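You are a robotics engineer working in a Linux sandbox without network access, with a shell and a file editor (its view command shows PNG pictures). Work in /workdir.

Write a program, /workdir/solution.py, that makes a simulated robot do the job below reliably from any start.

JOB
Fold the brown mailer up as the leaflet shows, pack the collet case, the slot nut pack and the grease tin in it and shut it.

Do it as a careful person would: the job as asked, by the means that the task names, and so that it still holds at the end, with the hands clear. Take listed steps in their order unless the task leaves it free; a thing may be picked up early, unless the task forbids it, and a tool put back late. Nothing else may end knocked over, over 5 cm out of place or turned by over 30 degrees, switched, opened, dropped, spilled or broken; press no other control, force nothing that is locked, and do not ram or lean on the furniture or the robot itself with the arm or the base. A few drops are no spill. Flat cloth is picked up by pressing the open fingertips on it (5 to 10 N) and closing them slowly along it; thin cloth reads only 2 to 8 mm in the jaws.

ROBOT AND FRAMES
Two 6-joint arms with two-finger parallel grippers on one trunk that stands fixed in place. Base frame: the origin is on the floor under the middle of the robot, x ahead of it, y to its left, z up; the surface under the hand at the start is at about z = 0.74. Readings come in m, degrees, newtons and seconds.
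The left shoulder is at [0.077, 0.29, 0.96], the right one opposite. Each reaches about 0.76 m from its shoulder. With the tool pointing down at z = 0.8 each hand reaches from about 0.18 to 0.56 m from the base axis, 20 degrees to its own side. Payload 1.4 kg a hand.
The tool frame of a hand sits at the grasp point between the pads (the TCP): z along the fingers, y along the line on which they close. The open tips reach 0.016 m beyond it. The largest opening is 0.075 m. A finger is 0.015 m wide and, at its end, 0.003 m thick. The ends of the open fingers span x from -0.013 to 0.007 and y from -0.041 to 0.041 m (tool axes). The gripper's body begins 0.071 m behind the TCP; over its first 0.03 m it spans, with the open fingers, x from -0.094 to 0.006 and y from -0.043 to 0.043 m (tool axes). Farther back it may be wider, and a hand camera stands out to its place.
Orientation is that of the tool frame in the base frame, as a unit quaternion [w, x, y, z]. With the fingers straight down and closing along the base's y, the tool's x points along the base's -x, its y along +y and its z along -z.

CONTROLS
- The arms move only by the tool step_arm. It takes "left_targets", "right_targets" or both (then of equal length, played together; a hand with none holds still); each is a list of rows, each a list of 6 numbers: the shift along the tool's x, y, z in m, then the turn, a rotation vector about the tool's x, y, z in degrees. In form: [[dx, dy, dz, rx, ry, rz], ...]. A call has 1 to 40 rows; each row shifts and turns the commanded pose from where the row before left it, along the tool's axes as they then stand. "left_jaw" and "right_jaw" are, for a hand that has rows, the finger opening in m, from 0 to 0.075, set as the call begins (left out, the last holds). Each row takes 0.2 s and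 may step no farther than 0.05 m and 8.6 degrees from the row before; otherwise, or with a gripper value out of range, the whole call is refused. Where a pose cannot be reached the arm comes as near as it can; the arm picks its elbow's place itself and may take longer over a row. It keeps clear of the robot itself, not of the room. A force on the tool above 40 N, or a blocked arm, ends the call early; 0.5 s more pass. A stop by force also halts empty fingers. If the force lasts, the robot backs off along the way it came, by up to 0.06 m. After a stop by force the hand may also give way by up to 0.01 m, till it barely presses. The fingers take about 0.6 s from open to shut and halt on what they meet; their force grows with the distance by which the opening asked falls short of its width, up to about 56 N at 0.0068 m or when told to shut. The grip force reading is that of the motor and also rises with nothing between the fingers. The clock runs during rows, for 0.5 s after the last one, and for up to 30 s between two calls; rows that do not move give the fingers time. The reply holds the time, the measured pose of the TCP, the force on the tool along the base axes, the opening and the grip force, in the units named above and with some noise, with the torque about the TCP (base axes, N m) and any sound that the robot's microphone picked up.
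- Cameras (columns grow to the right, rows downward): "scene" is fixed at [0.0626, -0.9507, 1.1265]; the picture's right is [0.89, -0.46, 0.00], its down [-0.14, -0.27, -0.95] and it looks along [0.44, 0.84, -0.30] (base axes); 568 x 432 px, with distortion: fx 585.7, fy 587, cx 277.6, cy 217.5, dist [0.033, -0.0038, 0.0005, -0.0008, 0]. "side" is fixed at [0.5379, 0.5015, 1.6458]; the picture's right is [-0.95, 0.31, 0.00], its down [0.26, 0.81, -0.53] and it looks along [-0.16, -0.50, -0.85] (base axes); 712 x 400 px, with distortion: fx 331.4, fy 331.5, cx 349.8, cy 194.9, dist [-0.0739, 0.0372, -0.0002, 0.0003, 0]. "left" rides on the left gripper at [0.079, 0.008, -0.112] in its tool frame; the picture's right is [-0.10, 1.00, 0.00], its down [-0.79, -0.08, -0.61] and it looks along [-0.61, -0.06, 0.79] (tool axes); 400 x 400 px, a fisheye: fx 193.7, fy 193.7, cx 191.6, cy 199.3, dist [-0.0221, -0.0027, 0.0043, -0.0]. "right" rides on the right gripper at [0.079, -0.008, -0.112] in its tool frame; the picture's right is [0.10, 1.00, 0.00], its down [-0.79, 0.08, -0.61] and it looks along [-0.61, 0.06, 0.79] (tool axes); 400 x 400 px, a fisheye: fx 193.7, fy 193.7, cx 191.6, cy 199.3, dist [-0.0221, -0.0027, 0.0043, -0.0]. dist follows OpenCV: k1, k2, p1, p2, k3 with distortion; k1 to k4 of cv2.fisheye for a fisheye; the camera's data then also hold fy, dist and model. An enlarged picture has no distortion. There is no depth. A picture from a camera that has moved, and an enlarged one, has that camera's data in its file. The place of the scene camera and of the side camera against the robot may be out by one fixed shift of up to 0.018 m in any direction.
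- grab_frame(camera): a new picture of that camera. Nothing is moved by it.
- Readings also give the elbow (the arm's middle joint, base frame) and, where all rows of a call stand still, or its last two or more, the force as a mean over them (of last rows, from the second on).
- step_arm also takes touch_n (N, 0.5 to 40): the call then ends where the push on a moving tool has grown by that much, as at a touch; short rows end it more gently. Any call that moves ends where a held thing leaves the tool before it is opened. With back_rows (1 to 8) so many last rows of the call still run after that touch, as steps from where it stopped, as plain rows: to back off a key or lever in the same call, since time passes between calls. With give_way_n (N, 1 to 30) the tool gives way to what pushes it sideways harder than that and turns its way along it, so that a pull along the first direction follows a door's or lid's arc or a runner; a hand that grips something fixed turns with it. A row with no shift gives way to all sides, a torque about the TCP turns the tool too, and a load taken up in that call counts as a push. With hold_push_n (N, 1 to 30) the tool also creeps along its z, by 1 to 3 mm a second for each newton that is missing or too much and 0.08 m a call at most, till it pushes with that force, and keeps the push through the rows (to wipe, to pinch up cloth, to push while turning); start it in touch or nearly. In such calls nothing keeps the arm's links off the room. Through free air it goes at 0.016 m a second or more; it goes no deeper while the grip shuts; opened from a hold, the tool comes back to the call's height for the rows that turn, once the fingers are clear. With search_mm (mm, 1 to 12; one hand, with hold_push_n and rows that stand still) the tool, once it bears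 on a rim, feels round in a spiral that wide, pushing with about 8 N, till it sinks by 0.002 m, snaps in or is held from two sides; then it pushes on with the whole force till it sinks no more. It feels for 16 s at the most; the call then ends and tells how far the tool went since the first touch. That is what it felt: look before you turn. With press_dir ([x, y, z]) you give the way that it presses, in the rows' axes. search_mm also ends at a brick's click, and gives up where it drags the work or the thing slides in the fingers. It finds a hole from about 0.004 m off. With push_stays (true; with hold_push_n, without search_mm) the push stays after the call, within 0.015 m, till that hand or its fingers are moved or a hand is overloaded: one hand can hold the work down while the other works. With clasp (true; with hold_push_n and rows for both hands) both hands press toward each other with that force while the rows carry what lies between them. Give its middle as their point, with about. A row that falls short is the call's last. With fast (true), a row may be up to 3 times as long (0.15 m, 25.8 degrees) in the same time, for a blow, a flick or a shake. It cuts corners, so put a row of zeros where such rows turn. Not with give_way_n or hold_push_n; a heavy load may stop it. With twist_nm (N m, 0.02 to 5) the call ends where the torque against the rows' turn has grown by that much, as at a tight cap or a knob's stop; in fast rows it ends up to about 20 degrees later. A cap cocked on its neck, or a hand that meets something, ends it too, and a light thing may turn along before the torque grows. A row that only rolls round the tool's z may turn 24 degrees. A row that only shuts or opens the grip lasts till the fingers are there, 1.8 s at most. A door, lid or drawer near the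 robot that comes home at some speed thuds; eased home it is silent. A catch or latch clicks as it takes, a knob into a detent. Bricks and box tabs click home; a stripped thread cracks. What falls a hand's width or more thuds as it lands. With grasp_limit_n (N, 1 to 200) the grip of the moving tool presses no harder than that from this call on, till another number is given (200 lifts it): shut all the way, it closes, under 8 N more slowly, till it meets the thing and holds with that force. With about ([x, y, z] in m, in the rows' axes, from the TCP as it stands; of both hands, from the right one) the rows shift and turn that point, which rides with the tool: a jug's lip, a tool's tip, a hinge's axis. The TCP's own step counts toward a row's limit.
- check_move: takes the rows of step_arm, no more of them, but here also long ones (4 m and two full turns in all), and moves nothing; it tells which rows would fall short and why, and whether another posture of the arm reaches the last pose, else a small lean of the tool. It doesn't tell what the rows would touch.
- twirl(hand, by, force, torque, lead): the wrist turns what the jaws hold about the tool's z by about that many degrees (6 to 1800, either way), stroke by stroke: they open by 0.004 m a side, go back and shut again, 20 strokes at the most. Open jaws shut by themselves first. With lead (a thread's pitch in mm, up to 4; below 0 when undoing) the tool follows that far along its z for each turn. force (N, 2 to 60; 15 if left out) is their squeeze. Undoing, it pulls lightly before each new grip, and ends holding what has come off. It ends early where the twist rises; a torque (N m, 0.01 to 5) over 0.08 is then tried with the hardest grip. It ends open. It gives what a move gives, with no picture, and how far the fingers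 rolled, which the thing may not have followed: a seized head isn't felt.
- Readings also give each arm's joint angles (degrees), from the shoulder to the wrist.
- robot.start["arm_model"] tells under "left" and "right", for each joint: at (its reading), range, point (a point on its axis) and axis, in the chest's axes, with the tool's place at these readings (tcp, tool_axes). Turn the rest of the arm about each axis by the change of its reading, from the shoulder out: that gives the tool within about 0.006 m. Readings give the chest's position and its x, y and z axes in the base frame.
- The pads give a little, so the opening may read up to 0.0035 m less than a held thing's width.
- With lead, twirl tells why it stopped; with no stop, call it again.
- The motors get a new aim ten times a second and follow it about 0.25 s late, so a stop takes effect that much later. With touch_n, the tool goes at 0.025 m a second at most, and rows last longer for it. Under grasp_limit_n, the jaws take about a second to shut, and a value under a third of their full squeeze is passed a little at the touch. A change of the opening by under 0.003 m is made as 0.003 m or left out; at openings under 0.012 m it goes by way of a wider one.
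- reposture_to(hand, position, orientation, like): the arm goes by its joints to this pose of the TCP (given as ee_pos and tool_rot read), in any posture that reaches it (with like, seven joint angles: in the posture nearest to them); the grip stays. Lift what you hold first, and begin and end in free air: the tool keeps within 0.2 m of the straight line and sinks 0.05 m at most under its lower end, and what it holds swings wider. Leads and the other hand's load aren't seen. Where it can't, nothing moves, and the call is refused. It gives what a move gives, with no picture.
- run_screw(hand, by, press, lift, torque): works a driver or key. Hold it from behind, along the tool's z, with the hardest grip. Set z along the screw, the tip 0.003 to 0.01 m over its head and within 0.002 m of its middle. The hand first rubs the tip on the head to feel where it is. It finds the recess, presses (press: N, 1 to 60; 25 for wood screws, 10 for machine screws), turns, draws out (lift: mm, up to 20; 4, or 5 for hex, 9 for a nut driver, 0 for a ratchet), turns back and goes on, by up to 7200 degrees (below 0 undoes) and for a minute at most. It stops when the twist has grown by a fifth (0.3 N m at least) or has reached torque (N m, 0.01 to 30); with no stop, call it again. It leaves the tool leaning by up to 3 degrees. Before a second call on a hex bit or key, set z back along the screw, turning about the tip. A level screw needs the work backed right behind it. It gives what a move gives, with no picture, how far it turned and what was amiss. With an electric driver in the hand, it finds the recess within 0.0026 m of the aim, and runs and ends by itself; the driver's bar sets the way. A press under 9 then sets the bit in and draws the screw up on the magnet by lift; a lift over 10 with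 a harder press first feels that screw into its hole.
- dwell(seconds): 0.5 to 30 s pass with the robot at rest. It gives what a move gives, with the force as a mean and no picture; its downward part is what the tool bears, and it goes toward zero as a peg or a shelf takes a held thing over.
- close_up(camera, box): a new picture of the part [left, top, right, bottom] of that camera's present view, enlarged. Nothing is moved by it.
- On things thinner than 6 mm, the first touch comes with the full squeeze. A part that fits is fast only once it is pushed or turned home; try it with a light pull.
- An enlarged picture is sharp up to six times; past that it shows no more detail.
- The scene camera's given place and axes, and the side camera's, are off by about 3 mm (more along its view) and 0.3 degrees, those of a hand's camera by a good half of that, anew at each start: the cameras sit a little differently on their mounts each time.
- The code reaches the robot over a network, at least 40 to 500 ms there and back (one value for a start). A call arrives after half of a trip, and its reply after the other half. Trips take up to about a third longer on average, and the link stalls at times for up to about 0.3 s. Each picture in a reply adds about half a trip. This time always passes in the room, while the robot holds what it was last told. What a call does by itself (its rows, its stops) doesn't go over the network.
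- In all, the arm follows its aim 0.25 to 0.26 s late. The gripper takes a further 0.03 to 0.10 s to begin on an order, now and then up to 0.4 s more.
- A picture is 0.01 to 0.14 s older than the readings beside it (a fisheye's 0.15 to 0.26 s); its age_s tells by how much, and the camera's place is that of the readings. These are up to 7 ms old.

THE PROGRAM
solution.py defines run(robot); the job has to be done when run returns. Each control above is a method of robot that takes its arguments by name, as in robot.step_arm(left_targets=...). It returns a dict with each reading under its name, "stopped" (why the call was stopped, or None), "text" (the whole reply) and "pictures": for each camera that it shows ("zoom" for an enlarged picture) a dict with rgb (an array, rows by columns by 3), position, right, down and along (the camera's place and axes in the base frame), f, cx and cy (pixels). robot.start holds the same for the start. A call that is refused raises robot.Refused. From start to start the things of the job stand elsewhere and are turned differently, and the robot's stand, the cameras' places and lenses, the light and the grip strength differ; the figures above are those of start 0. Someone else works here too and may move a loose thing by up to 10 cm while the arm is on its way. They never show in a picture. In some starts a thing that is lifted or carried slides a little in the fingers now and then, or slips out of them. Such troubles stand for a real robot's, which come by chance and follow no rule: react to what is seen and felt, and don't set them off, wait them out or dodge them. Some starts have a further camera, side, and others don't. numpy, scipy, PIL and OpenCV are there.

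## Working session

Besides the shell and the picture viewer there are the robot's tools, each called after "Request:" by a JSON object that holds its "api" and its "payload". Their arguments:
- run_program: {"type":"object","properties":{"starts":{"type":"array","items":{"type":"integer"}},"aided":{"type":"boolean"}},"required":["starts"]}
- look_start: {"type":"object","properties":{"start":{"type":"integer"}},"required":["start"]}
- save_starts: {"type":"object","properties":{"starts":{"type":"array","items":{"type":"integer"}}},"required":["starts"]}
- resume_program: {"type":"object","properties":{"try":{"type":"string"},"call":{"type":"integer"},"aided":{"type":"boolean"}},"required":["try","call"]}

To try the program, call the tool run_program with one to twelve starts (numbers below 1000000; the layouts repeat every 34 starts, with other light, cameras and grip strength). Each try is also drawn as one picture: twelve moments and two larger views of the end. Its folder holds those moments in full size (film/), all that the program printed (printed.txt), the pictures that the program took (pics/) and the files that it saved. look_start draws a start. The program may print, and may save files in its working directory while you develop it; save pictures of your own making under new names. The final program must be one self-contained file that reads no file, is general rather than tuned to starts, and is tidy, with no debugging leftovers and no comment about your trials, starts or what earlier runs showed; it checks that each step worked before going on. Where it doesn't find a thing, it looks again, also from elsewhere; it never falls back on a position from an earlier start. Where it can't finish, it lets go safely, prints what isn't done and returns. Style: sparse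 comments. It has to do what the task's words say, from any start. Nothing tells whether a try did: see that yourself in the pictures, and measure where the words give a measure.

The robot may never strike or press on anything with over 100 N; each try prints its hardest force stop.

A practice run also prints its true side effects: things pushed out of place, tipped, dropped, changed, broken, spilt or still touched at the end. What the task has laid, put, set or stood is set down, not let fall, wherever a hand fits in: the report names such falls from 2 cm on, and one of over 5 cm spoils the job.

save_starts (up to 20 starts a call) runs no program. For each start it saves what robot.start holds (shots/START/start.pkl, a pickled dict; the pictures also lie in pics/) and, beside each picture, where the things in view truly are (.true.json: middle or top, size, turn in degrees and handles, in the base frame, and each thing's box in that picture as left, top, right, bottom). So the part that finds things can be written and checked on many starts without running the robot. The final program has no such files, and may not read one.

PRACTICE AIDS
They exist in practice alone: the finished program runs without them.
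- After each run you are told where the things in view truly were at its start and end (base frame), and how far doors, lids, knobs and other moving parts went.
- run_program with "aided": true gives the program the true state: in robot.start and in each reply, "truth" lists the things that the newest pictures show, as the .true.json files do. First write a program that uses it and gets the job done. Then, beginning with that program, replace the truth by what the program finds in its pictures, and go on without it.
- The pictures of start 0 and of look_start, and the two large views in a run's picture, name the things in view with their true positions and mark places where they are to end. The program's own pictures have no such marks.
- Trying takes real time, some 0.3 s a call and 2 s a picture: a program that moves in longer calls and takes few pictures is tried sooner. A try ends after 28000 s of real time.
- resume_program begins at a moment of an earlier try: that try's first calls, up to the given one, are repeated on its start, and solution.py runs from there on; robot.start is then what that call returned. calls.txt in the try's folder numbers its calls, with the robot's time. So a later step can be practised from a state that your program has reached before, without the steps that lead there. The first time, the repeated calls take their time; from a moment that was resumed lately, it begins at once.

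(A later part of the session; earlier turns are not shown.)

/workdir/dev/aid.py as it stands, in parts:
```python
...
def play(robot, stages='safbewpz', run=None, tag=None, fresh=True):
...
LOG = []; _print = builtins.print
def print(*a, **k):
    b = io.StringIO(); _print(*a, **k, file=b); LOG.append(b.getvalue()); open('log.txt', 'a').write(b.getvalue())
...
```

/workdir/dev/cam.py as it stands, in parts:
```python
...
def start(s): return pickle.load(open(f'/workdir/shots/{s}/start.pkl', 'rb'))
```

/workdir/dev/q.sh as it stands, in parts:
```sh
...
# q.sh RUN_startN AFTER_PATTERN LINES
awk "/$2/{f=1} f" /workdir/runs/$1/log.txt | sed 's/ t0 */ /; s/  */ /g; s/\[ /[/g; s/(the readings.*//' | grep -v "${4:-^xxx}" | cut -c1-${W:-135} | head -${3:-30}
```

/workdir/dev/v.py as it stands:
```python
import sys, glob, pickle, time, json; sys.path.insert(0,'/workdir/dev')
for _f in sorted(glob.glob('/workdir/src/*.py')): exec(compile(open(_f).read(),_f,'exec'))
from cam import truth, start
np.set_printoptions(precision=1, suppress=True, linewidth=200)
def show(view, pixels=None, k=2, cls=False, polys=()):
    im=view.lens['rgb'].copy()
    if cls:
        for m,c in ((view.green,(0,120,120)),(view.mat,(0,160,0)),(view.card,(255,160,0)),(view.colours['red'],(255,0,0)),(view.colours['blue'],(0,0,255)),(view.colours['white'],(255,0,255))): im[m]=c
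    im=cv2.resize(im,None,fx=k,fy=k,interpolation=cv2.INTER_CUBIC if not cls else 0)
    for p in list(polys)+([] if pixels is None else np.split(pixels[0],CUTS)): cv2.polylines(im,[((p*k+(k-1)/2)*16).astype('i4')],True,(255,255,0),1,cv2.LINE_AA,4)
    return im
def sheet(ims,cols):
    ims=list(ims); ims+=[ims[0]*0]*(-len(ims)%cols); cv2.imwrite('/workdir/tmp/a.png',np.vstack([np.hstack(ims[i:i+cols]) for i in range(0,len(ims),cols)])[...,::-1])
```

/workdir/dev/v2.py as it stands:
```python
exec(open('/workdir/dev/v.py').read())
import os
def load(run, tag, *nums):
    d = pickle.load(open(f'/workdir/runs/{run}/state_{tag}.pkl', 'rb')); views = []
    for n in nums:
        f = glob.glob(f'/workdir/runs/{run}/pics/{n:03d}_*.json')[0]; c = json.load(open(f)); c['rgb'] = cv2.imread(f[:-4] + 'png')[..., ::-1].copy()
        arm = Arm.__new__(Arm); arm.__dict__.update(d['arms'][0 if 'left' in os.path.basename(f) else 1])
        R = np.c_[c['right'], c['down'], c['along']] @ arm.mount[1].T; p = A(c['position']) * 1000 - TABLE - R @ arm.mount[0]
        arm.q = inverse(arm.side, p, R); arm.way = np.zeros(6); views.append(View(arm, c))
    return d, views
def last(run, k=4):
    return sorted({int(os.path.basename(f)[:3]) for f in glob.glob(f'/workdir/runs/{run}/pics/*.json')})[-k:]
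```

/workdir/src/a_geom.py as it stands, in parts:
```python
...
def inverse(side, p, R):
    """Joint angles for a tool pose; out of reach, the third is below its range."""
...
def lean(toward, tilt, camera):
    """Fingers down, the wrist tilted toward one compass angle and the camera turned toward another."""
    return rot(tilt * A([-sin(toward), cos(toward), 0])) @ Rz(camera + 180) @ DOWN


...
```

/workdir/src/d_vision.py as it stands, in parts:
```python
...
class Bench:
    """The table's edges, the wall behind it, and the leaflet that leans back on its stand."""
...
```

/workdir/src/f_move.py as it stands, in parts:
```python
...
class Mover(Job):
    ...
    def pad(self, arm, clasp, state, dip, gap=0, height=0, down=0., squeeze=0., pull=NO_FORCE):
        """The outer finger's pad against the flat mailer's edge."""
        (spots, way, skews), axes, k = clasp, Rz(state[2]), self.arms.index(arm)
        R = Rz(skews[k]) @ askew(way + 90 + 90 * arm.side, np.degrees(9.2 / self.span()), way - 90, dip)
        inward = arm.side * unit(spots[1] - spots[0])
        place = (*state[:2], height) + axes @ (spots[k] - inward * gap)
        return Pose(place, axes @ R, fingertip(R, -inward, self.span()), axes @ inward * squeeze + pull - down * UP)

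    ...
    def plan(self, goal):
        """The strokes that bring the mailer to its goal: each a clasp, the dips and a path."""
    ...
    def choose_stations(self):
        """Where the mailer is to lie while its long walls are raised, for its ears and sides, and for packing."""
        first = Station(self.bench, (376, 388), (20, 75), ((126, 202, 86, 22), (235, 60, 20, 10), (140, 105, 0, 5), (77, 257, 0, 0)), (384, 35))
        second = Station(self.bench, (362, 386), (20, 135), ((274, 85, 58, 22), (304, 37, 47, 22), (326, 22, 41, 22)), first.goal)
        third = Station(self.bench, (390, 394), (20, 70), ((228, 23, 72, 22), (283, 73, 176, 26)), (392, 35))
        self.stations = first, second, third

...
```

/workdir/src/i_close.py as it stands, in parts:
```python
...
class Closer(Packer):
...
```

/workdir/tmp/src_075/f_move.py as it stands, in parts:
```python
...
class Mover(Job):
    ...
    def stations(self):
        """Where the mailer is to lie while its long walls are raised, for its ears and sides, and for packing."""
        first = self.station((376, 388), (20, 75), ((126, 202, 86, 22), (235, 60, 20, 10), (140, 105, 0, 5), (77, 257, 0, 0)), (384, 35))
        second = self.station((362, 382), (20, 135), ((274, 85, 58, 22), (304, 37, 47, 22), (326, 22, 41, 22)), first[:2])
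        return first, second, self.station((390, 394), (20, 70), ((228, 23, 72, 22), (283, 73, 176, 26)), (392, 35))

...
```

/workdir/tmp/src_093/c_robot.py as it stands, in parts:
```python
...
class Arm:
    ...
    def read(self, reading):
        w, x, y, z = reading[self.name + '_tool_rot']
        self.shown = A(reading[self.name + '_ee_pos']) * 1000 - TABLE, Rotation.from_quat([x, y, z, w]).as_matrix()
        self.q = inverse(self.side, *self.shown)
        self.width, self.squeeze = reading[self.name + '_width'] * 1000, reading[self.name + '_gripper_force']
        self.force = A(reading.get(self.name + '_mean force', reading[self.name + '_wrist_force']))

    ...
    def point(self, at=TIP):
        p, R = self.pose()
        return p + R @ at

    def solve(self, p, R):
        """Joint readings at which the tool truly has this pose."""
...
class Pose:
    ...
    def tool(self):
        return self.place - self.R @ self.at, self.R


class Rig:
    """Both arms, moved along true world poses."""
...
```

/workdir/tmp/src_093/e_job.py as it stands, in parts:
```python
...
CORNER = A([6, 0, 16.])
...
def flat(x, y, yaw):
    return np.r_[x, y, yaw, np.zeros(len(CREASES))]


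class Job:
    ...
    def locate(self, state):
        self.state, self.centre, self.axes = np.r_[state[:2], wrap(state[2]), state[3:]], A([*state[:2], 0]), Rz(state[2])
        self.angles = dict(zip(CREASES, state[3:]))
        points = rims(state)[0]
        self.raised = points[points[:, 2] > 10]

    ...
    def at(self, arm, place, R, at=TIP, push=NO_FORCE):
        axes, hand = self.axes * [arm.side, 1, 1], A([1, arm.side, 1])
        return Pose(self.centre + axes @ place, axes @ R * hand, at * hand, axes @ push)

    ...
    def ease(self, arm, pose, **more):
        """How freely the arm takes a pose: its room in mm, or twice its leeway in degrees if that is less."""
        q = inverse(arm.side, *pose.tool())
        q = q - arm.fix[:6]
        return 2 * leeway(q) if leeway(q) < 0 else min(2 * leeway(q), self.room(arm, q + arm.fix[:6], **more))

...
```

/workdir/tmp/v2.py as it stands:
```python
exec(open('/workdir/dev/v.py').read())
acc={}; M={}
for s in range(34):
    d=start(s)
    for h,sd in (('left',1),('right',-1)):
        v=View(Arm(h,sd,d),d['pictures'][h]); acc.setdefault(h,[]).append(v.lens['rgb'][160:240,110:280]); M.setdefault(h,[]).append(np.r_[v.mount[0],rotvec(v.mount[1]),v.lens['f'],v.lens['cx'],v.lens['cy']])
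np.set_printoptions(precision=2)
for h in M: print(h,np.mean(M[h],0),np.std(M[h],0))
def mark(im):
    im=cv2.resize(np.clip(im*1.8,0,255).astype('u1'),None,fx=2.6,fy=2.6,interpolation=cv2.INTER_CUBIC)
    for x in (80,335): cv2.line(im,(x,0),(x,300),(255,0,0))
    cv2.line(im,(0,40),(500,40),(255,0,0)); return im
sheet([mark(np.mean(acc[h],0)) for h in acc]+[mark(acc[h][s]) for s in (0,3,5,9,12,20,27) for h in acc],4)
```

```bash
cd /workdir; for s in 103 108 127 133; do echo == $s; grep -B6 -A2 "passed its limit" runs/113_start$s/log.txt | grep -v "^[a-z].*: stopped" | sed 's/ t0 */ /; s/  */ /g; s/(the readings.*//' | cut -c1-150; done
```

```text
== 103
[60] prised 34 r36/50 at [-120 -74 20] F [0 0 2] w75.0 | 384,32 y-90.0 feL=5
[65] prised 25 r45/50 at [-131 -76 19] F [3 1 0] w75.0 | 384,32 y-90.0 feL=30
[66] prised 42 r45/50 at [-123 -75 30] F [2 2 0] w75.0 | 384,32 y-90.0 feL=46
[67] let go | 384,32 y-90.0 feL=19
[74] shut at [-106 -80 13] F [2 0 0] w2.0 | 384,32 y-90.0 feL=36
[75] over at [-112 -38 14] F [ 2 8 -4] w2.7 | 387,31 y-90.7 t1 front=139 back=1 feL=-3 feR=-10 beR=1
 [78] stopped: stopped in row 1 (right hand): the force on the tool passed its limit at 40 N 
[89] seen [379.1 33.3 -90.6] err [-6.9 2.3 0.2] 
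== saved f at call 89 t=183
--
[186] prised 63 r47/54 at [-172 -3 41] F [ 4 -1 0] w51.8 | 384,38 y-86.9 outerR=8 topR=37 innerR=16
[187] let go | 384,38 y-86.9 outerR=0 topR=14 innerR=3
 [189] text: the right forearm leant on something, up to 4 N
 [190] text: the right forearm leant on something, up to 8 N
 [191] text: the right forearm leant on something, up to 8 N
 [192] text: the right forearm leant on something, up to 7 N
 [193] stopped: stopped in row 7 (right hand): the force on the tool passed its limit at 40 N 
[205] seen [377.3 40.6 -86.8] err [-6.7 2.6 0.1] topR=14/18
[209] straddle at [-96 0 2] F [ -1 1 -13] w43.5 | 384,38 y-86.9 
== 108
[77] hold -30 15 14 at [-32 9 -1] F [ 1 0 -15] w0.0 | 385,26 y-91.2 
[81] prised 21 r47/50 at [-134 -77 17] F [4 1 0] w75.0 | 385,26 y-91.2 feL=23
[82] prised 37 r47/50 at [-128 -77 28] F [ 4 0 -1] w75.0 | 385,26 y-91.2 feL=38
[83] let go | 385,26 y-91.2 feL=14
[90] shut at [-107 -80 13] F [2 0 0] w2.0 | 385,26 y-91.2 feL=36
[91] over at [-113 -42 14] F [ 2 9 -4] w3.0 | 387,26 y-91.2 t2 front=139 back=2 feL=-3 feR=-10
 [94] stopped: stopped in row 1 (right hand): the force on the tool passed its limit at 40 N 
[105] seen [380.8 35.6 -89.5] err [-5.2 9.6 1.5] 
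== saved f at call 105 t=204
== 127
[40] good [1, 1, 1, 1, 1, 1, 1, 1, 1, 1, 1, 1, 1, 1, 1, 1, 1, 1, 1, 1, 1] | 367,-35 y-25.3 
[40] seen [365.4 -31.3 -25.2] err [-1.6 3.7 0.1] 
stations [376. 35. -90.] [374. 66.4 -90. ] [392. 33.6 -90. ]
== saved s at call 40 t=68
 [42] stopped: stopped in row 21 (right hand): the force on the tool passed its limit at 40 N 
[53] seen [365.7 -32.6 -25.6] err [-1.3 3.4 0.3] 
[57] span -8 z -1.8 -1.6 | 368,-38 y-25.7 
--
[105] hold -30 15 14 at [-36 11 -2] F [ 1 1 -15] w0.0 | 385,35 y-92.3 
[109] prised 24 r47/50 at [-133 -76 20] F [4 1 2] w75.0 | 385,35 y-92.4 feL=26
[110] prised 41 r47/50 at [-126 -76 31] F [ 2 1 -1] w75.0 | 385,35 y-92.4 feL=42
[111] let go | 385,35 y-92.4 feL=17
[115] shut at [-108 -80 14] F [ 2 -1 0] w2.1 | 385,35 y-92.3 feL=36
[116] over at [-114 -43 15] F [ 3 9 -4] w2.7 | 386,35 y-91.9 t3 front=139 back=3 feL=-2 feR=-8 beR=1
 [119] stopped: stopped in row 1 (right hand): the force on the tool passed its limit at 40 N 
[130] seen [384.3 37.4 -91.6] err [-1.7 2.4 0.3] 
== saved f at call 130 t=250
== 133
[126] hold -30 15 14 at [-33 13 -2] F [ 0 -1 -15] w0.0 | 387,35 y-93.8 
[130] prised 22 r47/50 at [-134 -77 18] F [4 1 1] w74.9 | 387,35 y-93.7 feL=21
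[131] prised 38 r48/50 at [-128 -77 30] F [ 5 0 -1] w74.9 | 387,35 y-93.7 feL=37
[132] let go | 387,35 y-93.7 feL=14
[139] shut at [-105 -81 12] F [ 1 0 -1] w2.2 | 387,35 y-93.7 feL=35
[140] over at [-114 -33 12] F [ 3 6 -6] w2.4 | 392,36 y-96.5 front=139 feL=-4 feR=-10 beR=1
 [143] stopped: stopped in row 1 (right hand): the force on the tool passed its limit at 40 N 
[154] seen [380.2 37. -94.7] err [-10.8 2. 0.8] 
== saved f at call 154 t=280
[158] span -8 z -0.7 -1.1 | 391,32 y-95.5 front=83 feL=3 feR=-1
[160] drag [[-204, 0], [204, 0]] (3, 3) [380.2 37. -94.7] -> [382. 35. -90.] | 395,31 y-90.7 
[163] seen [385.2 34.2 -89.9] err [-9.8 3.2 0.8] 
 [165] stopped: stopped in row 8 (right hand): the force on the tool passed its limit at 40 N 
[174] seen [385.1 33.3 -90. ] err [-9.9 2.3 0.7] 
[178] hold -45 162 12 at [-48 160 -2] F [ 0 -1 -11] w0.0 | 395,31 y-90.7 wingR=1
```

```bash
cd /workdir; cat dev/b.sh; cat dev/x4.py; cat > dev/x6.py <<'E'
def run(robot):
    c0 = Rig.call
    def c(self, control, **k):
        r = c0(self, control, **k)
        if control != 'grab_frame': print(self.n, control, {a: len(v) if isinstance(v, list) else v for a, v in k.items()}, 'FR', self.right.force.round(), 'FL', self.left.force.round(), self.right.point().round(), (r['stopped'] or '')[:400])
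        return r
    Rig.call = c
    play(robot, 'f', '113_start108', 'a', False); _print(''.join(LOG))
E
dev/b.sh dev/x6.py
```

```text
#!/bin/bash
cd /workdir; cat src/*.py dev/aid.py "$@" > solution.py; python3 -m py_compile solution.py && echo ok
def run(robot): play(robot)
ok
```

Request:
{"api": "resume_program", "payload": {"try": "113_start108", "call": 74, "aided": true}}

```text
start 108: the program ran to its end; ended at 204 s after 31 calls; force stops 1, the hardest at 40 N; side effects: none; picture: runs/114_start108/film.png
truly, at the start (base frame, m): brown mailer middle [0.261, -0.083, 0.741], turned -70.0 degrees; collet case middle [0.414, -0.29, 0.75], turned -52.0 degrees; brown mailer inside top [0.265, -0.081, 0.743], turned -70.0 degrees; slot nut pack middle [0.319, -0.429, 0.751], turned -125.0 degrees; grease tin middle [0.32, 0.252, 0.749], turned -158.0 degrees; brown mailer left back ear middle [0.296, 0.051, 0.741], turned to 0.0 degrees (shut 90.0, open 0.0); brown mailer right inner wall middle [0.322, -0.251, 0.741], turned to 0.0 degrees (shut 90.0, open 0.0); brown mailer left outer wall middle [0.22, 0.03, 0.741], turned to -0.0 degrees (shut 90.0, open 0.0); brown mailer left wall top middle [0.209, 0.058, 0.741], turned to 0.0 degrees (shut 90.0, open 0.0); brown mailer right wall top middle [0.312, -0.224, 0.741], turned to 0.0 degrees (shut 90.0, open 0.0); brown mailer back wall middle [0.337, -0.055, 0.741], turned to -0.0 degrees (shut 90.0, open 0.0); brown mailer left inner wall middle [0.199, 0.086, 0.741], turned to 0.0 degrees (shut 90.0, open 0.0); brown mailer left lid wing middle [0.377, 0.067, 0.741], turned to 0.0 degrees (shut 90.0, open 0.0); brown mailer right outer wall middle [0.302, -0.195,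 0.741], turned to -0.0 degrees (shut 90.0, open 0.0); brown mailer left front ear middle [0.147, -0.003, 0.741], turned to -0.0 degrees (shut 90.0, open 0.0); brown mailer lid middle [0.411, -0.028, 0.741], turned to -0.0 degrees (shut 90.0, open 0.0)
truly, at the end (base frame, m): brown mailer middle [0.386, 0.026, 0.742], turned -91.0 degrees; collet case middle [0.414, -0.29, 0.75], turned -52.0 degrees; brown mailer inside top [0.39, 0.026, 0.743], turned -91.0 degrees; slot nut pack middle [0.319, -0.429, 0.751], turned -125.0 degrees; grease tin middle [0.251, 0.298, 0.749], turned 173.0 degrees; brown mailer right inner wall middle [0.382, -0.153, 0.743], turned to -0.0 degrees (shut 90.0, open 0.0); brown mailer left inner wall middle [0.39, 0.205, 0.742], turned to -0.0 degrees (shut 90.0, open 0.0); brown mailer left wall top middle [0.389, 0.176, 0.742], turned to -0.0 degrees (shut 90.0, open 0.0); brown mailer right wall top middle [0.383, -0.124, 0.742], turned to -0.0 degrees (shut 90.0, open 0.0); brown mailer left back ear middle [0.468, 0.138, 0.742], turned to 1.2 degrees (shut 90.0, open 0.0); brown mailer right back ear middle [0.463, -0.089, 0.742], turned to 1.4 degrees (shut 90.0, open 0.0); brown mailer left outer wall middle [0.389, 0.146, 0.742], turned to 0.0 degrees (shut 90.0, open 0.0); brown mailer right outer wall middle [0.384, -0.094, 0.742], turned to 0.8 degrees (shut 90.0, open 0.0); brown mailer left front ear middle [0.333, 0.141, 0.767], turned to 4.1 degrees (shut 90.0, open 0.0); brown mailer right front ear middle [0.326, -0.086, 0.766], turned to -1.2 degrees (shut 90.0, open 0.0); brown mailer left lid wing middle [0.549, 0.124, 0.742], turned to 0.0 degrees (shut 90.0, open 0.0)
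truly, parts that move: brown mailer left back ear turns from 90 (shut) to 0 (open) degrees: 0 at the start, 0 to 2 on the way, 1.2 at the end; brown mailer right inner wall turns from 90 (shut) to 0 (open) degrees: 0 at the start, 0 to 0 on the way, -0 at the end; brown mailer left outer wall turns from 90 (shut) to 0 (open) degrees: -0 at the start, -0 to -0 on the way, 0 at the end; brown mailer left wall top turns from 90 (shut) to 0 (open) degrees: 0 at the start, 0 to 0 on the way, -0 at the end; brown mailer right wall top turns from 90 (shut) to 0 (open) degrees: 0 at the start, 0 to 0 on the way, -0 at the end; brown mailer back wall turns from 90 (shut) to 0 (open) degrees: -0 at the start, -0 to 1.4 on the way, 0 at the end; brown mailer left inner wall turns from 90 (shut) to 0 (open) degrees: 0 at the start, 0 to 0 on the way, -0 at the end; brown mailer left lid wing turns from 90 (shut) to 0 (open) degrees: 0 at the start, 0 to 0 on the way, 0 at the end
  2.] [389.   9.   2.] 
86 step_arm {'left_targets': 2} FR [-2. -2. 16.] FL [ 1.  0. -1.] [389.   9.   2.] 
87 step_arm {'left_targets': 2} FR [-1. -2. 16.] FL [ 0.  0. -0.] [389.   9.   2.] 
88 step_arm {'left_targets': 2} FR [-1. -1. 15.] FL [-1. -1.  0.] [389.   9.   2.] 
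89 step_arm {'left_targets': 7} FR [-2.  0. 16.] FL [-0.  1. -1.] [389.   9.   2.] 
90 step_arm {'left_targets': 4, 'left_jaw': 0.0} FR [-1. -1. 16.] FL [ 0.  2. -0.] [389.   9.   2.] 
[90] shut at [-107  -81   13] F [2 0 0] w2.0 | 385,26 y-91.2 t0 feL=36
91 step_arm {'left_targets': 39} FR [-2. -3. 18.] FL [-9.  2.  4.] [390.  10.   3.] 
[91] over at [-113  -41   13] F [ 2  9 -4] w3.0 | 387,26 y-91.2 t1 front=139 back=1 feL=-3 feR=-10 beR=1
92 dwell {'seconds': 16} FR [-1. -1. 16.] FL [-8.  2.  5.] [390.  10.   3.] 
93 step_arm {'left_targets': 16} FR [-2. -2. 19.] FL [ 2.  1. -5.] [390.  10.   3.] 
  [94] stopped: stopped in row 1 (right hand): the force on the tool passed its limit at 40 N (the readings are from after the
94 step_arm {'left_targets': 4, 'left_jaw': 0.03} FR [-2. -4. 23.] FL [ 2.  1. -5.] [393.  14.   6.] stopped in row 1 (right hand): the force on the tool passed its limit at 40 N (the readings are from after the stop); the commanded pose is now the measured one
raising the front wall: stopped in row 1 (right hand): the force on the tool passed its limit at 40 N (the readings are from after the stop); the commanded pose is now the measured one
95 step_arm {'left_targets': 4, 'left_jaw': 0.046} FR [ 0. -0.  0.] FL [ 0.  0. -0.] [393.  14.   6.] 
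96 step_arm {'left_targets': 10} FR [ 0. -0.  0.] FL [ 0. -1. -0.] [393.  14.   6.] 
97 step_arm {'right_targets': 4, 'right_jaw': 0.016} FR [0. 0. 1.] FL [ 0. -0. -0.] [391.  13.   5.] 
98 step_arm {'right_targets': 11} FR [ 0. -1.  0.] FL [ 1. -0. -0.] [387. -18.  95.] 
99 step_arm {'left_targets': 24, 'right_targets': 24, 'left_jaw': 0.075, 'right_jaw': 0.075} FR [-2. -0. -0.] FL [-2. -0. -0.] [ 447. -167.  191.] 
100 reposture_to {'hand': 'left', 'position': 3, 'orientation': 4, 'like': 7} FR [-1. -0. -0.] FL [-1.  0. -1.] [ 447. -167.  191.] 
101 step_arm {'left_targets': 3} FR [-1. -0. -0.] FL [2. 0. 1.] [ 447. -167.  191.] 
102 reposture_to {'hand': 'right', 'position': 3, 'orientation': 4, 'like': 7} FR [-0. -1. -1.] FL [ 2.  1. -0.] [ 446. -167.  195.] 
103 step_arm {'right_targets': 3} FR [0. 0. 1.] FL [1. 0. 0.] [ 450. -168.  191.] 
[105] seen [380.6  35.6 -89.7] err [-5.4  9.6  1.5] 
== saved f at call 105 t=204
```

```bash
cd /workdir; cat >> dev/aid.py <<'E'
def verbose(lo=0, hi=9999, pics=True):
    c0 = Rig.call
    def c(self, control, **k):
        r = c0(self, control, **k)
        if control not in ('grab_frame', 'close_up') and lo <= self.n <= hi:
            print(self.n, control[:4], [len(v) for v in k.values() if isinstance(v, list)], *(f'{a.name[0]} F{a.force.round().astype(int)} p{a.point().round().astype(int)} q{a.q.round().astype(int)}' for a in self.arms if a.name + '_targets' in k or r['stopped']))
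        if pics and control == 'step_arm' and (r['stopped'] or 'leant' in r['text']):
            ims = []
            for cam in ('scene', 'side'):
                with suppress(Exception): ims.append(cv2.resize(self.robot.grab_frame(camera=cam)['pictures'][cam]['rgb'], (640, 440)))
            cv2.imwrite(f'stop{self.n}.png', np.hstack(ims)[..., ::-1])
            if lo <= self.n <= hi: raise SystemExit
        return r
    Rig.call = c
E
cat > dev/x6.py <<'E'
def run(robot):
    verbose(77)
    play(robot, 'a', '113_start102', 's', False); _print(''.join(LOG[-8:]))
E
dev/b.sh dev/x6.py
```

```text
ok
```

Request:
{"api": "resume_program", "payload": {"try": "113_start102", "call": 40, "aided": true}}

```text
start 102: the program ran to its end; ended at 178 s after 71 calls; force stops 0; side effects: none; picture: runs/115_start102/film.png
truly, at the start (base frame, m): brown mailer middle [0.486, 0.077, 0.741], turned 42.0 degrees; collet case middle [0.41, -0.392, 0.75], turned -61.0 degrees; brown mailer inside top [0.484, 0.08, 0.743], turned 42.0 degrees; slot nut pack middle [0.381, -0.187, 0.751], turned 89.0 degrees; grease tin middle [0.581, 0.349, 0.749], turned -111.0 degrees; brown mailer left inner wall middle [0.354, -0.043, 0.741], turned to 0.0 degrees (shut 90.0, open 0.0); brown mailer left wall top middle [0.375, -0.024, 0.741], turned to 0.0 degrees (shut 90.0, open 0.0); brown mailer left outer wall middle [0.398, -0.004, 0.741], turned to -0.0 degrees (shut 90.0, open 0.0); brown mailer left front ear middle [0.456, -0.058, 0.741], turned to -0.0 degrees (shut 90.0, open 0.0); brown mailer left back ear middle [0.349, 0.059, 0.741], turned to 0.0 degrees (shut 90.0, open 0.0); brown mailer left lid wing middle [0.303, 0.128, 0.741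], turned to 0.0 degrees (shut 90.0, open 0.0); brown mailer front wall middle [0.54, 0.018, 0.741], turned to 0.0 degrees (shut 90.0, open 0.0); brown mailer tuck flap middle [0.328, 0.251, 0.741], turned to -0.0 degrees (shut 90.0, open 0.0); brown mailer back wall middle [0.432, 0.137, 0.741], turned to -0.0 degrees (shut 90.0, open 0.0); brown mailer right lid wing middle [0.453, 0.264, 0.741], turned to 0.0 degrees (shut 90.0, open 0.0); brown mailer lid middle [0.379, 0.195, 0.741], turned to -0.0 degrees (shut 90.0, open 0.0)
truly, at the end (base frame, m): brown mailer middle [0.383, 0.047, 0.742], turned -87.0 degrees; collet case middle [0.41, -0.392, 0.75], turned -61.0 degrees; brown mailer inside top [0.387, 0.047, 0.743], turned -87.0 degrees; slot nut pack middle [0.381, -0.189, 0.751], turned 92.0 degrees; grease tin middle [0.602, 0.375, 0.749], turned -112.0 degrees; brown mailer right inner wall middle [0.393, -0.132, 0.742], turned to -0.0 degrees (shut 90.0, open 0.0); brown mailer left inner wall middle [0.372, 0.226, 0.742], turned to 0.0 degrees (shut 90.0, open 0.0); brown mailer right wall top middle [0.391, -0.103, 0.742], turned to 0.0 degrees (shut 90.0, open 0.0); brown mailer left wall top middle [0.374, 0.197, 0.742], turned to 0.1 degrees (shut 90.0, open 0.0); brown mailer right back ear middle [0.468, -0.062, 0.742], turned to 1.4 degrees (shut 90.0, open 0.0); brown mailer left back ear middle [0.455, 0.165, 0.742], turned to 1.0 degrees (shut 90.0, open 0.0); brown mailer right outer wall middle [0.389, -0.073, 0.742], turned to 0.0 degrees (shut 90.0, open 0.0); brown mailer left outer wall middle [0.376, 0.167, 0.742], turned to 0.0 degrees (shut 90.0, open 0.0); brown mailer left lid wing middle [0.537, 0.157, 0.742], turned to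 0.2 degrees (shut 90.0, open 0.0); brown mailer right lid wing middle [0.549, -0.045, 0.742], turned to 0.1 degrees (shut 90.0, open 0.0); brown mailer right front ear middle [0.31, -0.071, 0.742], turned to 0.1 degrees (shut 90.0, open 0.0)
truly, parts that move: brown mailer left inner wall turns from 90 (shut) to 0 (open) degrees: 0 at the start, 0 to 0 on the way, 0 at the end; brown mailer left wall top turns from 90 (shut) to 0 (open) degrees: 0 at the start, 0 to 0.1 on the way, 0.1 at the end; brown mailer left outer wall turns from 90 (shut) to 0 (open) degrees: -0 at the start, -0 to 0.1 on the way, 0 at the end; brown mailer left front ear turns from 90 (shut) to 0 (open) degrees: -0 at the start, -0 to 0.1 on the way, 0.1 at the end; brown mailer left back ear turns from 90 (shut) to 0 (open) degrees: 0 at the start, 0 to 1.2 on the way, 1 at the end; brown mailer left lid wing turns from 90 (shut) to 0 (open) degrees: 0 at the start, 0 to 0.2 on the way, 0.2 at the end; brown mailer front wall turns from 90 (shut) to 0 (open) degrees: 0 at the start, 0 to 0.1 on the way, 0.1 at the end; brown mailer tuck flap turns from 90 (shut) to 0 (open) degrees: -0 at the start, -0.1 to -0 on the way, -0.1 at the end
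109 step [9, 9] l F[ 0  0 -1] p[455 242 193] q[-7 33 75 71 58 -5] r F[-1  0 -1] p[ 454 -173  191] q[ 6 31 77 60 59  5]
[111] seen [386.5  32.7 -89.1] err [  3.5 -14.3  -2.4] 
== saved a at call 111 t=178

105 step [2, 2] l F[-3  6  1] p[443 156   5] q[13 46 91 40 84 29] r F[ 4 -3  0] p[485 -36   7] q[32 47 91 12 88 16]
106 step [2, 2] l F[-3  6  0] p[457 145   5] q[14 50 84 44 83 23] r F[ 3 -4  0] p[473 -50   7] q[32 44 96 11 91 22]
107 step [2, 2] l F[-1  5  1] p[469 133   5] q[15 54 76 48 82 18] r F[ 3 -4  0] p[464 -63   7] q[ 32  42 101   9  94  28]
108 step [11, 11] l F[1 0 0] p[467 151  50] q[13 49 74 56 83 16] r F[0 0 0] p[465 -80  51] q[ 30  35 101  16  93  26]
[108] drag [[-140, 76], [140, 76]] [3, 26] [391.3  60.8 -44.3] -> [385.  35. -90.] | 383,47 y-86.7 t0 beR=1
109 step [9, 9] l F[ 0  0 -1] p[455 242 193] q[-7 33 75 71 58 -5] r F[-1  0 -1] p[ 454 -173  191] q[ 6 31 77 60 59  5]
[111] seen [386.5  32.7 -89.1] err [  3.5 -14.3  -2.4] 
== saved a at call 111 t=178
```

```bash
cd /workdir; cat > dev/x7.py <<'E'
def run(robot):
    s = robot.start
    _print(s['text'][:900])
    ims = []
    for cam in ('scene', 'side', 'right'):
        with suppress(Exception): ims.append(cv2.resize(robot.grab_frame(camera=cam)['pictures'][cam]['rgb'], (600, 440)))
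    cv2.imwrite('/workdir/tmp/a.png', np.hstack(ims)[..., ::-1])
E
dev/b.sh dev/x7.py
```

```text
ok
```

Request:
{"api": "resume_program", "payload": {"try": "113_start102", "call": 80}}

```text
start 102: the program ran to its end; ended at 140 s after 3 calls; force stops 1, the hardest at 45 N; side effects: none; picture: runs/116_start102/film.png
truly, at the start (base frame, m): brown mailer middle [0.486, 0.077, 0.741], turned 42.0 degrees; collet case middle [0.41, -0.392, 0.75], turned -61.0 degrees; brown mailer inside top [0.484, 0.08, 0.743], turned 42.0 degrees; slot nut pack middle [0.381, -0.187, 0.751], turned 89.0 degrees; grease tin middle [0.581, 0.349, 0.749], turned -111.0 degrees; brown mailer left inner wall middle [0.354, -0.043, 0.741], turned to 0.0 degrees (shut 90.0, open 0.0); brown mailer left wall top middle [0.375, -0.024, 0.741], turned to 0.0 degrees (shut 90.0, open 0.0); brown mailer left outer wall middle [0.398, -0.004, 0.741], turned to -0.0 degrees (shut 90.0, open 0.0); brown mailer left front ear middle [0.456, -0.058, 0.741], turned to -0.0 degrees (shut 90.0, open 0.0); brown mailer left back ear middle [0.349, 0.059, 0.741], turned to 0.0 degrees (shut 90.0, open 0.0); brown mailer left lid wing middle [0.303, 0.128, 0.741], turned to 0.0 degrees (shut 90.0, open 0.0); brown mailer front wall middle [0.54, 0.018, 0.741], turned to 0.0 degrees (shut 90.0, open 0.0); brown mailer tuck flap middle [0.328, 0.251, 0.741], turned to -0.0 degrees (shut 90.0, open 0.0); brown mailer back wall middle [0.432, 0.137, 0.741], turned to -0.0 degrees (shut 90.0, open 0.0); brown mailer right lid wing middle [0.453, 0.264, 0.741], turned to 0.0 degrees (shut 90.0, open 0.0); brown mailer lid middle [0.379, 0.195, 0.741], turned to -0.0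 degrees (shut 90.0, open 0.0)
truly, at the end (base frame, m): brown mailer middle [0.392, 0.049, 0.742], turned -35.0 degrees; collet case middle [0.41, -0.392, 0.75], turned -61.0 degrees; brown mailer inside top [0.394, 0.052, 0.743], turned -35.0 degrees; slot nut pack middle [0.35, -0.299, 0.751], turned 1.0 degrees; grease tin middle [0.581, 0.349, 0.749], turned -111.0 degrees; brown mailer right front ear middle [0.44, -0.081, 0.742], turned to 0.8 degrees (shut 90.0, open 0.0); brown mailer right wall top middle [0.515, -0.036, 0.742], turned to 0.1 degrees (shut 90.0, open 0.0); brown mailer right inner wall middle [0.539, -0.053, 0.742], turned to 0.1 degrees (shut 90.0, open 0.0); brown mailer left back ear middle [0.343, 0.178, 0.742], turned to 0.2 degrees (shut 90.0, open 0.0); brown mailer right outer wall middle [0.491, -0.019, 0.742], turned to 0.0 degrees (shut 90.0, open 0.0); brown mailer left lid wing middle [0.4, 0.238, 0.742], turned to 0.0 degrees (shut 90.0, open 0.0); brown mailer left outer wall middle [0.293, 0.117, 0.742], turned to 0.0 degrees (shut 90.0, open 0.0); brown mailer left wall top middle [0.268, 0.134, 0.742], turned to 0.0 degrees (shut 90.0, open 0.0); brown mailer left inner wall middle [0.244, 0.15, 0.742], turned to 0.0 degrees (shut 90.0, open 0.0); brown mailer back wall middle [0.438, 0.115, 0.741], turned to 0.0 degrees (shut 90.0, open 0.0); brown mailer right back ear middle [0.53, 0.05, 0.742], turned to 0.2 degrees (shut 90.0, open 0.0)
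truly, parts that move: brown mailer left inner wall turns from 90 (shut) to 0 (open) degrees: 0 at the start, 0 to 0 on the way, 0 at the end; brown mailer left wall top turns from 90 (shut) to 0 (open) degrees: 0 at the start, 0 to 0 on the way, 0 at the end; brown mailer left outer wall turns from 90 (shut) to 0 (open) degrees: -0 at the start, -0.1 to 0.1 on the way, 0 at the end; brown mailer left front ear turns from 90 (shut) to 0 (open) degrees: -0 at the start, -0 to 0.1 on the way, 0.1 at the end; brown mailer left back ear turns from 90 (shut) to 0 (open) degrees: 0 at the start, 0 to 0.2 on the way, 0.2 at the end; brown mailer left lid wing turns from 90 (shut) to 0 (open) degrees: 0 at the start, 0 to 0 on the way, 0 at the end; brown mailer front wall turns from 90 (shut) to 0 (open) degrees: 0 at the start, 0 to 0 on the way, -0 at the end; brown mailer tuck flap turns from 90 (shut) to 0 (open) degrees: -0 at the start, -0 to -0 on the way, -0 at the end
t: 139.0
left_ee_pos: [0.3418, 0.1849, 0.8033]
left_tool_rot: [0.01, -0.462, 0.886, -0.021]
left_wrist_force: [0.2, 0.2, -0.8]
left_moment: [0.0, -0.01, 0.03]
left_width: 0.075
left_gripper_force: 0.0
left_joint angles: [13.9, 21.0, 0.0, 123.0, 33.6, 89.0, 69.0]
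left_elbow: [0.171, 0.2721, 1.206]
right_ee_pos: [0.4968, -0.0727, 0.7651]
right_tool_rot: [-0.006, -0.388, 0.915, 0.111]
right_wrist_force: [-2.6, -0.4, 2.0]
right_moment: [-0.06, -0.02, -0.1]
right_width: 0.0748
right_gripper_force: 0.0
right_joint angles: [25.0, 82.6, 0.0, 18.8, 78.9, 77.3, -20.9]
right_elbow: [0.3149, -0.1812, 0.994]
left joints allow a turn about the tool's z of: [200.0, -40.0]
right joints allow a turn about the tool's z of: [0.0, -90.0]
chest position: [-0.0, 0.0, 0.9599]
chest axes: [[1.0, 0.0, 0.0], [0.0, 1.0, 0.0], [0.0, 0.0, 1.0]]
stops so far: 1, the hardest at 45 N
stopped in row 22 (right hand): the
```

View /workdir/tmp/a.png

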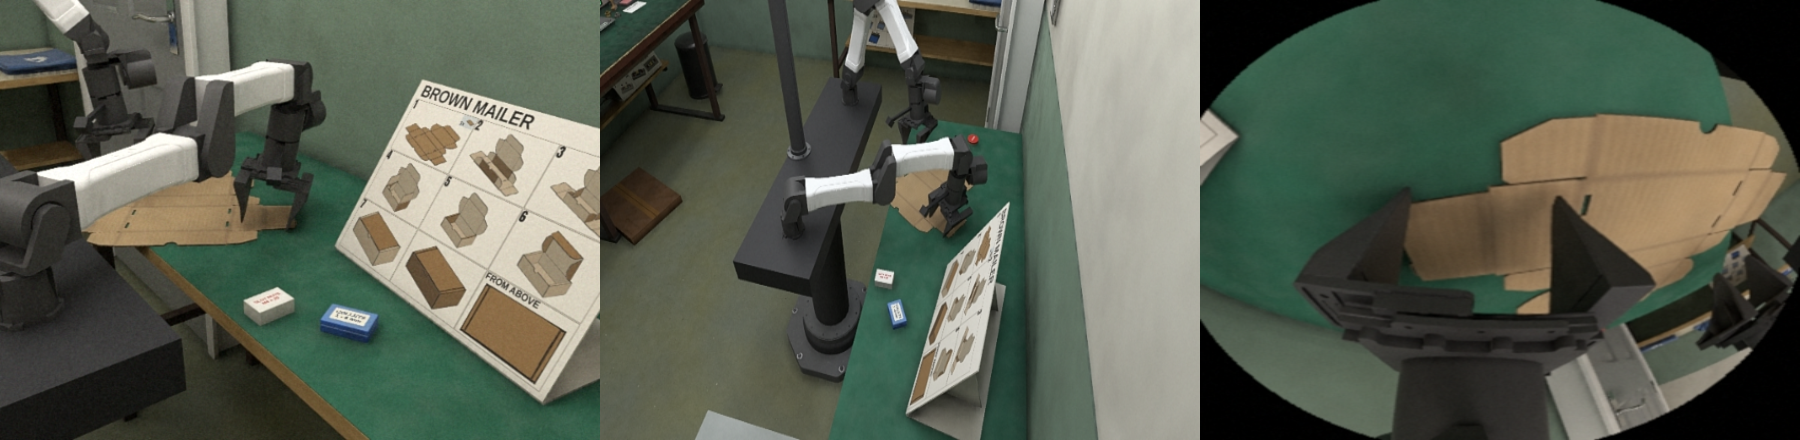

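```bash
cd /workdir; cat > dev/off.py <<'E'
exec(open('/workdir/dev/v2.py').read())
def tell(*a, **k): pass
class FakeRig(Rig):
    def __init__(s): pass
def job_from(run, tag):
    d = pickle.load(open(f'/workdir/runs/{run}/state_{tag}.pkl', 'rb'))
    class R0: start = pickle.load(open('/workdir/shots/9/start.pkl', 'rb'))
    job = Closer(R0)
    for o, v in zip([*job.arms, *job.things], d['arms'] + d['things']): o.__dict__.update(v)
    job.bench = Bench.__new__(Bench); job.bench.__dict__.update(d['bench']); job.__dict__.update(d['rest']); job.locate(job.state); job.choose_stations()
    return job
E
cat > tmp/t1.py <<'E'
exec(open('/workdir/dev/off.py').read())
for run, st in (('113_start102', (395.6, 34.7, -37)), ('113_start127', (365.4, -31.3, -25.2))):
    j = job_from(run, 's'); j.locate(flat(*st))
    clasp, dips, path = j.plan(j.stations[0].goal)[0]
    print(clasp[0][:, :2], dips, path[0], path[-1], j.right.fix[:12])
    for h, g in ((0, 8), (45, 9)):
        p = j.pad(j.right, clasp, path[0], dips[1], g, h); print(h, p.place, inverse(-1, *p.tool()), j.right.solve(*p.tool()), j.ease(j.right, p))
j = job_from('113_start133', 'f'); j.locate(np.r_[385.2, 34.2, -89.9, j.state[3:]])
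for h in (3, 14, 45):
    p = j.at(j.right, (-45, 162, h), lean(232, 36, -80), CORNER); print(h, j.right.solve(*p.tool()), j.ease(j.right, p))
E
python3 tmp/t1.py; sed -n '163,167p' runs/113_start133/calls.txt
```

```text
[[-140.    76. ]
 [ 204.2    0. ]] [3, 14] [395.6  34.7 -37. ] [385.  35. -90.] [-1.9  0.   0.2  2.   1.4 -0.3  3.1  0.4 -0.7 -0.2 -1.2  0. ]
0 [563.9 -94.3   0. ] [ 23.8  76.6  30.8  63.8  77.1 -29.1] [ 25.7  77.6  27.9  63.5  74.8 -28.8] 13.062513576836047
45 [564.5 -95.   45. ] [ 23.7  79.9  -0.5  77.5  77.  -29.2] [ 25.3 101.5 -69.1  94.4  74.2 -28.9] -49.38567756602989
[[-125.8  171. ]
 [ 140.    76. ]] [26, 14] [365.4 -31.3 -25.2] [376.  35. -90.] [-0.9  0.3  0.3 -1.3 -3.6  2.  -0.  -2.   1.9 -0.6 -1.1  0.3]
0 [530.1 -27.8   0. ] [ 31.6  76.   32.   64.1  76.5 -33.1] [ 32.4  78.3  26.   68.1  78.9 -34.9] 15.273036054659983
45 [530.8 -28.5  45. ] [ 31.5  78.1  17.4  76.6  76.5 -33.2] [ 32.1  94.8 -33.3  91.8  78.7 -34.9] -13.842399006876583
3 [24.  57.1 77.7  9.6 81.4 39.4] 5.8335737524108495
14 [23.9 55.7 77.5 11.2 81.4 39.4] 16.833573752410885
45 [23.9 52.3 76.3 15.8 81.3 39.4] 44.487062694203246
163 293.2 s grab_frame
164 294.5 s step_arm
165 296.5 s step_arm
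166 297.9 s step_arm
167 300.6 s step_arm
```

Request:
{"api": "resume_program", "payload": {"try": "113_start133", "call": 165}}

```text
start 133: the program ran to its end; ended at 297 s after 3 calls; force stops 2, the hardest at 40 N; side effects: none; picture: runs/117_start133/film.png
truly, at the start (base frame, m): brown mailer middle [0.413, 0.152, 0.741], turned 2.0 degrees; collet case middle [0.283, -0.217, 0.75], turned 105.0 degrees; brown mailer inside top [0.413, 0.156, 0.743], turned 2.0 degrees; slot nut pack middle [0.461, -0.067, 0.751], turned -178.0 degrees; grease tin middle [0.29, 0.496, 0.749], turned -119.0 degrees; brown mailer left lid wing middle [0.306, 0.308, 0.741], turned to 0.0 degrees (shut 90.0, open 0.0); brown mailer lid middle [0.407, 0.312, 0.741], turned to -0.0 degrees (shut 90.0, open 0.0); brown mailer tuck flap middle [0.404, 0.387, 0.741], turned to -0.0 degrees (shut 90.0, open 0.0); brown mailer left front ear middle [0.303, 0.068, 0.741], turned to -0.0 degrees (shut 90.0, open 0.0); brown mailer left back ear middle [0.297, 0.227, 0.741], turned to 0.0 degrees (shut 90.0, open 0.0); brown mailer back wall middle [0.41, 0.233, 0.741], turned to -0.0 degrees (shut 90.0, open 0.0); brown mailer left wall top middle [0.264, 0.146, 0.741], turned to 0.0 degrees (shut 90.0, open 0.0); brown mailer front wall middle [0.417, 0.072, 0.741], turned to 0.0 degrees (shut 90.0, open 0.0); brown mailer left outer wall middle [0.293, 0.147, 0.741], turned to -0.0 degrees (shut 90.0, open 0.0); brown mailer left inner wall middle [0.234, 0.145, 0.741], turned to 0.0 degrees (shut 90.0, open 0.0); brown mailer right lid wing middle [0.508, 0.317, 0.741], turned to 0.0 degrees (shut 90.0, open 0.0)
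truly, at the end (base frame, m): brown mailer middle [0.395, 0.031, 0.742], turned -91.0 degrees; collet case middle [0.319, -0.489, 0.75], turned 34.0 degrees; brown mailer inside top [0.399, 0.031, 0.743], turned -91.0 degrees; slot nut pack middle [0.303, -0.35, 0.751], turned -112.0 degrees; grease tin middle [0.29, 0.496, 0.749], turned -119.0 degrees; brown mailer right lid wing middle [0.554, -0.072, 0.742], turned to 1.4 degrees (shut 90.0, open 0.0); brown mailer right back ear middle [0.473, -0.083, 0.742], turned to 1.3 degrees (shut 90.0, open 0.0); brown mailer lid middle [0.554, 0.029, 0.742], turned to -0.0 degrees (shut 90.0, open 0.0); brown mailer back wall middle [0.476, 0.03, 0.742], turned to 0.0 degrees (shut 90.0, open 0.0); brown mailer tuck flap middle [0.63, 0.028, 0.742], turned to -0.0 degrees (shut 90.0, open 0.0); brown mailer right outer wall middle [0.393, -0.089, 0.742], turned to 0.9 degrees (shut 90.0, open 0.0); brown mailer right wall top middle [0.393, -0.119, 0.742], turned to 0.1 degrees (shut 90.0, open 0.0); brown mailer left inner wall middle [0.397, 0.21, 0.742], turned to -0.0 degrees (shut 90.0, open 0.0); brown mailer right inner wall middle [0.393, -0.148, 0.743], turned to -0.0 degrees (shut 90.0, open 0.0); brown mailer left wall top middle [0.397, 0.181, 0.742], turned to -0.0 degrees (shut 90.0, open 0.0); brown mailer left back ear middle [0.476, 0.144, 0.742], turned to 0.4 degrees (shut 90.0, open 0.0)
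truly, parts that move: brown mailer left lid wing turns from 90 (shut) to 0 (open) degrees: 0 at the start, 0 to 0.1 on the way, 0.1 at the end; brown mailer lid turns from 90 (shut) to 0 (open) degrees: -0 at the start, -0.2 to -0 on the way, -0 at the end; brown mailer tuck flap turns from 90 (shut) to 0 (open) degrees: -0 at the start, -0 to -0 on the way, -0 at the end; brown mailer left front ear turns from 90 (shut) to 0 (open) degrees: -0 at the start, -3.7 to 37.2 on the way, 3.3 at the end; brown mailer left back ear turns from 90 (shut) to 0 (open) degrees: 0 at the start, 0 to 0.5 on the way, 0.4 at the end; brown mailer back wall turns from 90 (shut) to 0 (open) degrees: -0 at the start, -0 to 0.4 on the way, 0 at the end; brown mailer left wall top turns from 90 (shut) to 0 (open) degrees: 0 at the start, 0 to 0 on the way, -0 at the end; brown mailer front wall turns from 90 (shut) to 0 (open) degrees: 0 at the start, -0.1 to 139.4 on the way, 83 at the end
t: 296.5
left_ee_pos: [0.4637, 0.2471, 0.9435]
left_tool_rot: [0.091, 0.032, 0.964, -0.249]
left_wrist_force: [-0.3, 0.2, -0.1]
left_moment: [-0.02, 0.0, 0.0]
left_width: 0.0749
left_gripper_force: 0.1
left_joint angles: [-3.7, 31.8, 0.0, 75.8, 64.1, 60.3, -5.3]
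left_elbow: [0.2191, 0.31, 1.184]
right_ee_pos: [0.5479, -0.087, 0.8874]
right_tool_rot: [0.186, 0.056, 0.956, 0.22]
right_wrist_force: [0.0, 0.7, 0.3]
right_moment: [0.0, -0.04, -0.02]
right_width: 0.0
right_gripper_force: 0.1
right_joint angles: [16.5, 43.2, 0.0, 71.4, 35.5, 74.1, 27.6]
right_elbow: [0.2529, -0.243, 1.152]
right joints allow a turn about the tool's z of: [90.0, -150.0]
chest position: [-0.0001, 0.0001, 0.96]
chest axes: [[1.0, 0.0, 0.0], [0.0, 1.0, 0.0], [0.0, 0.0, 1.0]]
stops so far: 2, the hardest at 40 N
stopped in row 8 (right hand): the force on the tool passed its limit at 40 N (the readings are from afte
```

```bash
cd /workdir; cp tmp/a.png tmp/b.png
```

```text
(no output)
```

Request:
{"api": "resume_program", "payload": {"try": "113_start103", "call": 191}}

```text
start 103: the program ran to its end; ended at 463 s after 3 calls; force stops 1, the hardest at 40 N; side effects: mailer is still touched; mailer left side is still touched; mailer leaflet is still touched; picture: runs/118_start103/film.png
truly, at the start (base frame, m): brown mailer middle [0.347, -0.02, 0.741], turned -66.0 degrees; collet case middle [0.295, -0.468, 0.75], turned 141.0 degrees; brown mailer inside top [0.351, -0.019, 0.743], turned -66.0 degrees; slot nut pack middle [0.256, -0.348, 0.751], turned 100.0 degrees; grease tin middle [0.246, 0.261, 0.749], turned -39.0 degrees; brown mailer left front ear middle [0.229, 0.051, 0.741], turned to -0.0 degrees (shut 90.0, open 0.0); brown mailer left outer wall middle [0.298, 0.089, 0.741], turned to -0.0 degrees (shut 90.0, open 0.0); brown mailer front wall middle [0.274, -0.053, 0.741], turned to 0.0 degrees (shut 90.0, open 0.0); brown mailer left wall top middle [0.286, 0.117, 0.741], turned to 0.0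 degrees (shut 90.0, open 0.0); brown mailer left inner wall middle [0.274, 0.143, 0.741], turned to 0.0 degrees (shut 90.0, open 0.0); brown mailer left back ear middle [0.373, 0.115, 0.741], turned to 0.0 degrees (shut 90.0, open 0.0); brown mailer back wall middle [0.421, 0.012, 0.741], turned to -0.0 degrees (shut 90.0, open 0.0); brown mailer right inner wall middle [0.42, -0.184, 0.741], turned to 0.0 degrees (shut 90.0, open 0.0); brown mailer right front ear middle [0.321, -0.156, 0.741], turned to -0.0 degrees (shut 90.0, open 0.0); brown mailer right wall top middle [0.408, -0.157, 0.741], turned to 0.0 degrees (shut 90.0, open 0.0); brown mailer right outer wall middle [0.396, -0.13, 0.741], turned to -0.0 degrees (shut 90.0, open 0.0)
truly, at the end (base frame, m): brown mailer middle [0.384, 0.038, 0.741], turned -87.0 degrees; collet case middle [0.295, -0.468, 0.75], turned 141.0 degrees; brown mailer inside top [0.388, 0.038, 0.743], turned -87.0 degrees; slot nut pack middle [0.256, -0.348, 0.751], turned 100.0 degrees; grease tin middle [0.246, 0.261, 0.749], turned -39.0 degrees; brown mailer left front ear middle [0.346, 0.128, 0.769], turned to 84.0 degrees (shut 90.0, open 0.0); brown mailer left outer wall middle [0.378, 0.157, 0.741], turned to -0.0 degrees (shut 90.0, open 0.0); brown mailer left back ear middle [0.415, 0.134, 0.77], turned to 77.8 degrees (shut 90.0, open 0.0); brown mailer right inner wall middle [0.394, -0.14, 0.751], turned to 3.4 degrees (shut 90.0, open 0.0); brown mailer left wall top middle [0.376, 0.187, 0.741], turned to 0.0 degrees (shut 90.0, open 0.0); brown mailer right wall top middle [0.392, -0.112, 0.742], turned to 14.1 degrees (shut 90.0, open 0.0); brown mailer left inner wall middle [0.375, 0.216, 0.742],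 turned to -0.0 degrees (shut 90.0, open 0.0); brown mailer right outer wall middle [0.39, -0.082, 0.742], turned to -0.0 degrees (shut 90.0, open 0.0); brown mailer front wall middle [0.327, 0.034, 0.768], turned to 83.2 degrees (shut 90.0, open 0.0); brown mailer back wall middle [0.443, 0.041, 0.768], turned to 80.2 degrees (shut 90.0, open 0.0); brown mailer left lid wing middle [0.449, 0.142, 0.847], turned to 2.8 degrees (shut 90.0, open 0.0)
truly, parts that move: brown mailer left front ear turns from 90 (shut) to 0 (open) degrees: -0 at the start, -3.2 to 142.1 on the way, 84 at the end; brown mailer left outer wall turns from 90 (shut) to 0 (open) degrees: -0 at the start, -0 to 0.3 on the way, -0 at the end; brown mailer front wall turns from 90 (shut) to 0 (open) degrees: 0 at the start, 0 to 139.3 on the way, 83.2 at the end; brown mailer left wall top turns from 90 (shut) to 0 (open) degrees: 0 at the start, -0.1 to 0.2 on the way, 0 at the end; brown mailer left inner wall turns from 90 (shut) to 0 (open) degrees: 0 at the start, -0.1 to 0.1 on the way, -0 at the end; brown mailer left back ear turns from 90 (shut) to 0 (open) degrees: 0 at the start, -3.8 to 132.1 on the way, 77.8 at the end; brown mailer back wall turns from 90 (shut) to 0 (open) degrees: -0 at the start, -0 to 89.9 on the way, 80.2 at the end; brown mailer right inner wall turns from 90 (shut) to 0 (open) degrees: 0 at the start, 0 to 15.9 on the way, 3.4 at the end
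t: 462.0
left_ee_pos: [0.3704, 0.1272, 0.7591]
left_tool_rot: [0.323, -0.03, 0.946, -0.001]
left_wrist_force: [0.1, 0.2, 11.0]
left_moment: [-0.02, -0.06, -0.01]
left_width: 0.0435
left_gripper_force: 0.1
left_joint angles: [35.4, 25.3, 0.0, 138.2, -15.2, 111.6, 32.9]
left_elbow: [0.1679, 0.2229, 1.1989]
right_ee_pos: [0.3956, -0.1806, 0.7678]
right_tool_rot: [0.171, 0.106, 0.891, 0.407]
right_wrist_force: [-0.9, 0.0, 0.2]
right_moment: [0.0, -0.12, 0.01]
right_width: 0.0316
right_gripper_force: 0.1
right_joint angles: [-1.8, 35.7, 0.0, 135.0, -21.9, 45.5, 24.9]
right_elbow: [0.234, -0.305, 1.1739]
right joints allow a turn about the tool's z of: [90.0, -150.0]
the right forearm leant on something, up to 8 N
chest position: [-0.0003, 0.0001, 0.9601]
chest axes: [[1.0, 0.0, 0.0003], [0.0, 1.0, 0.0], [-0.0003, 0.0, 1.0]]
stops so far: 1, the hardest at 40 N
```

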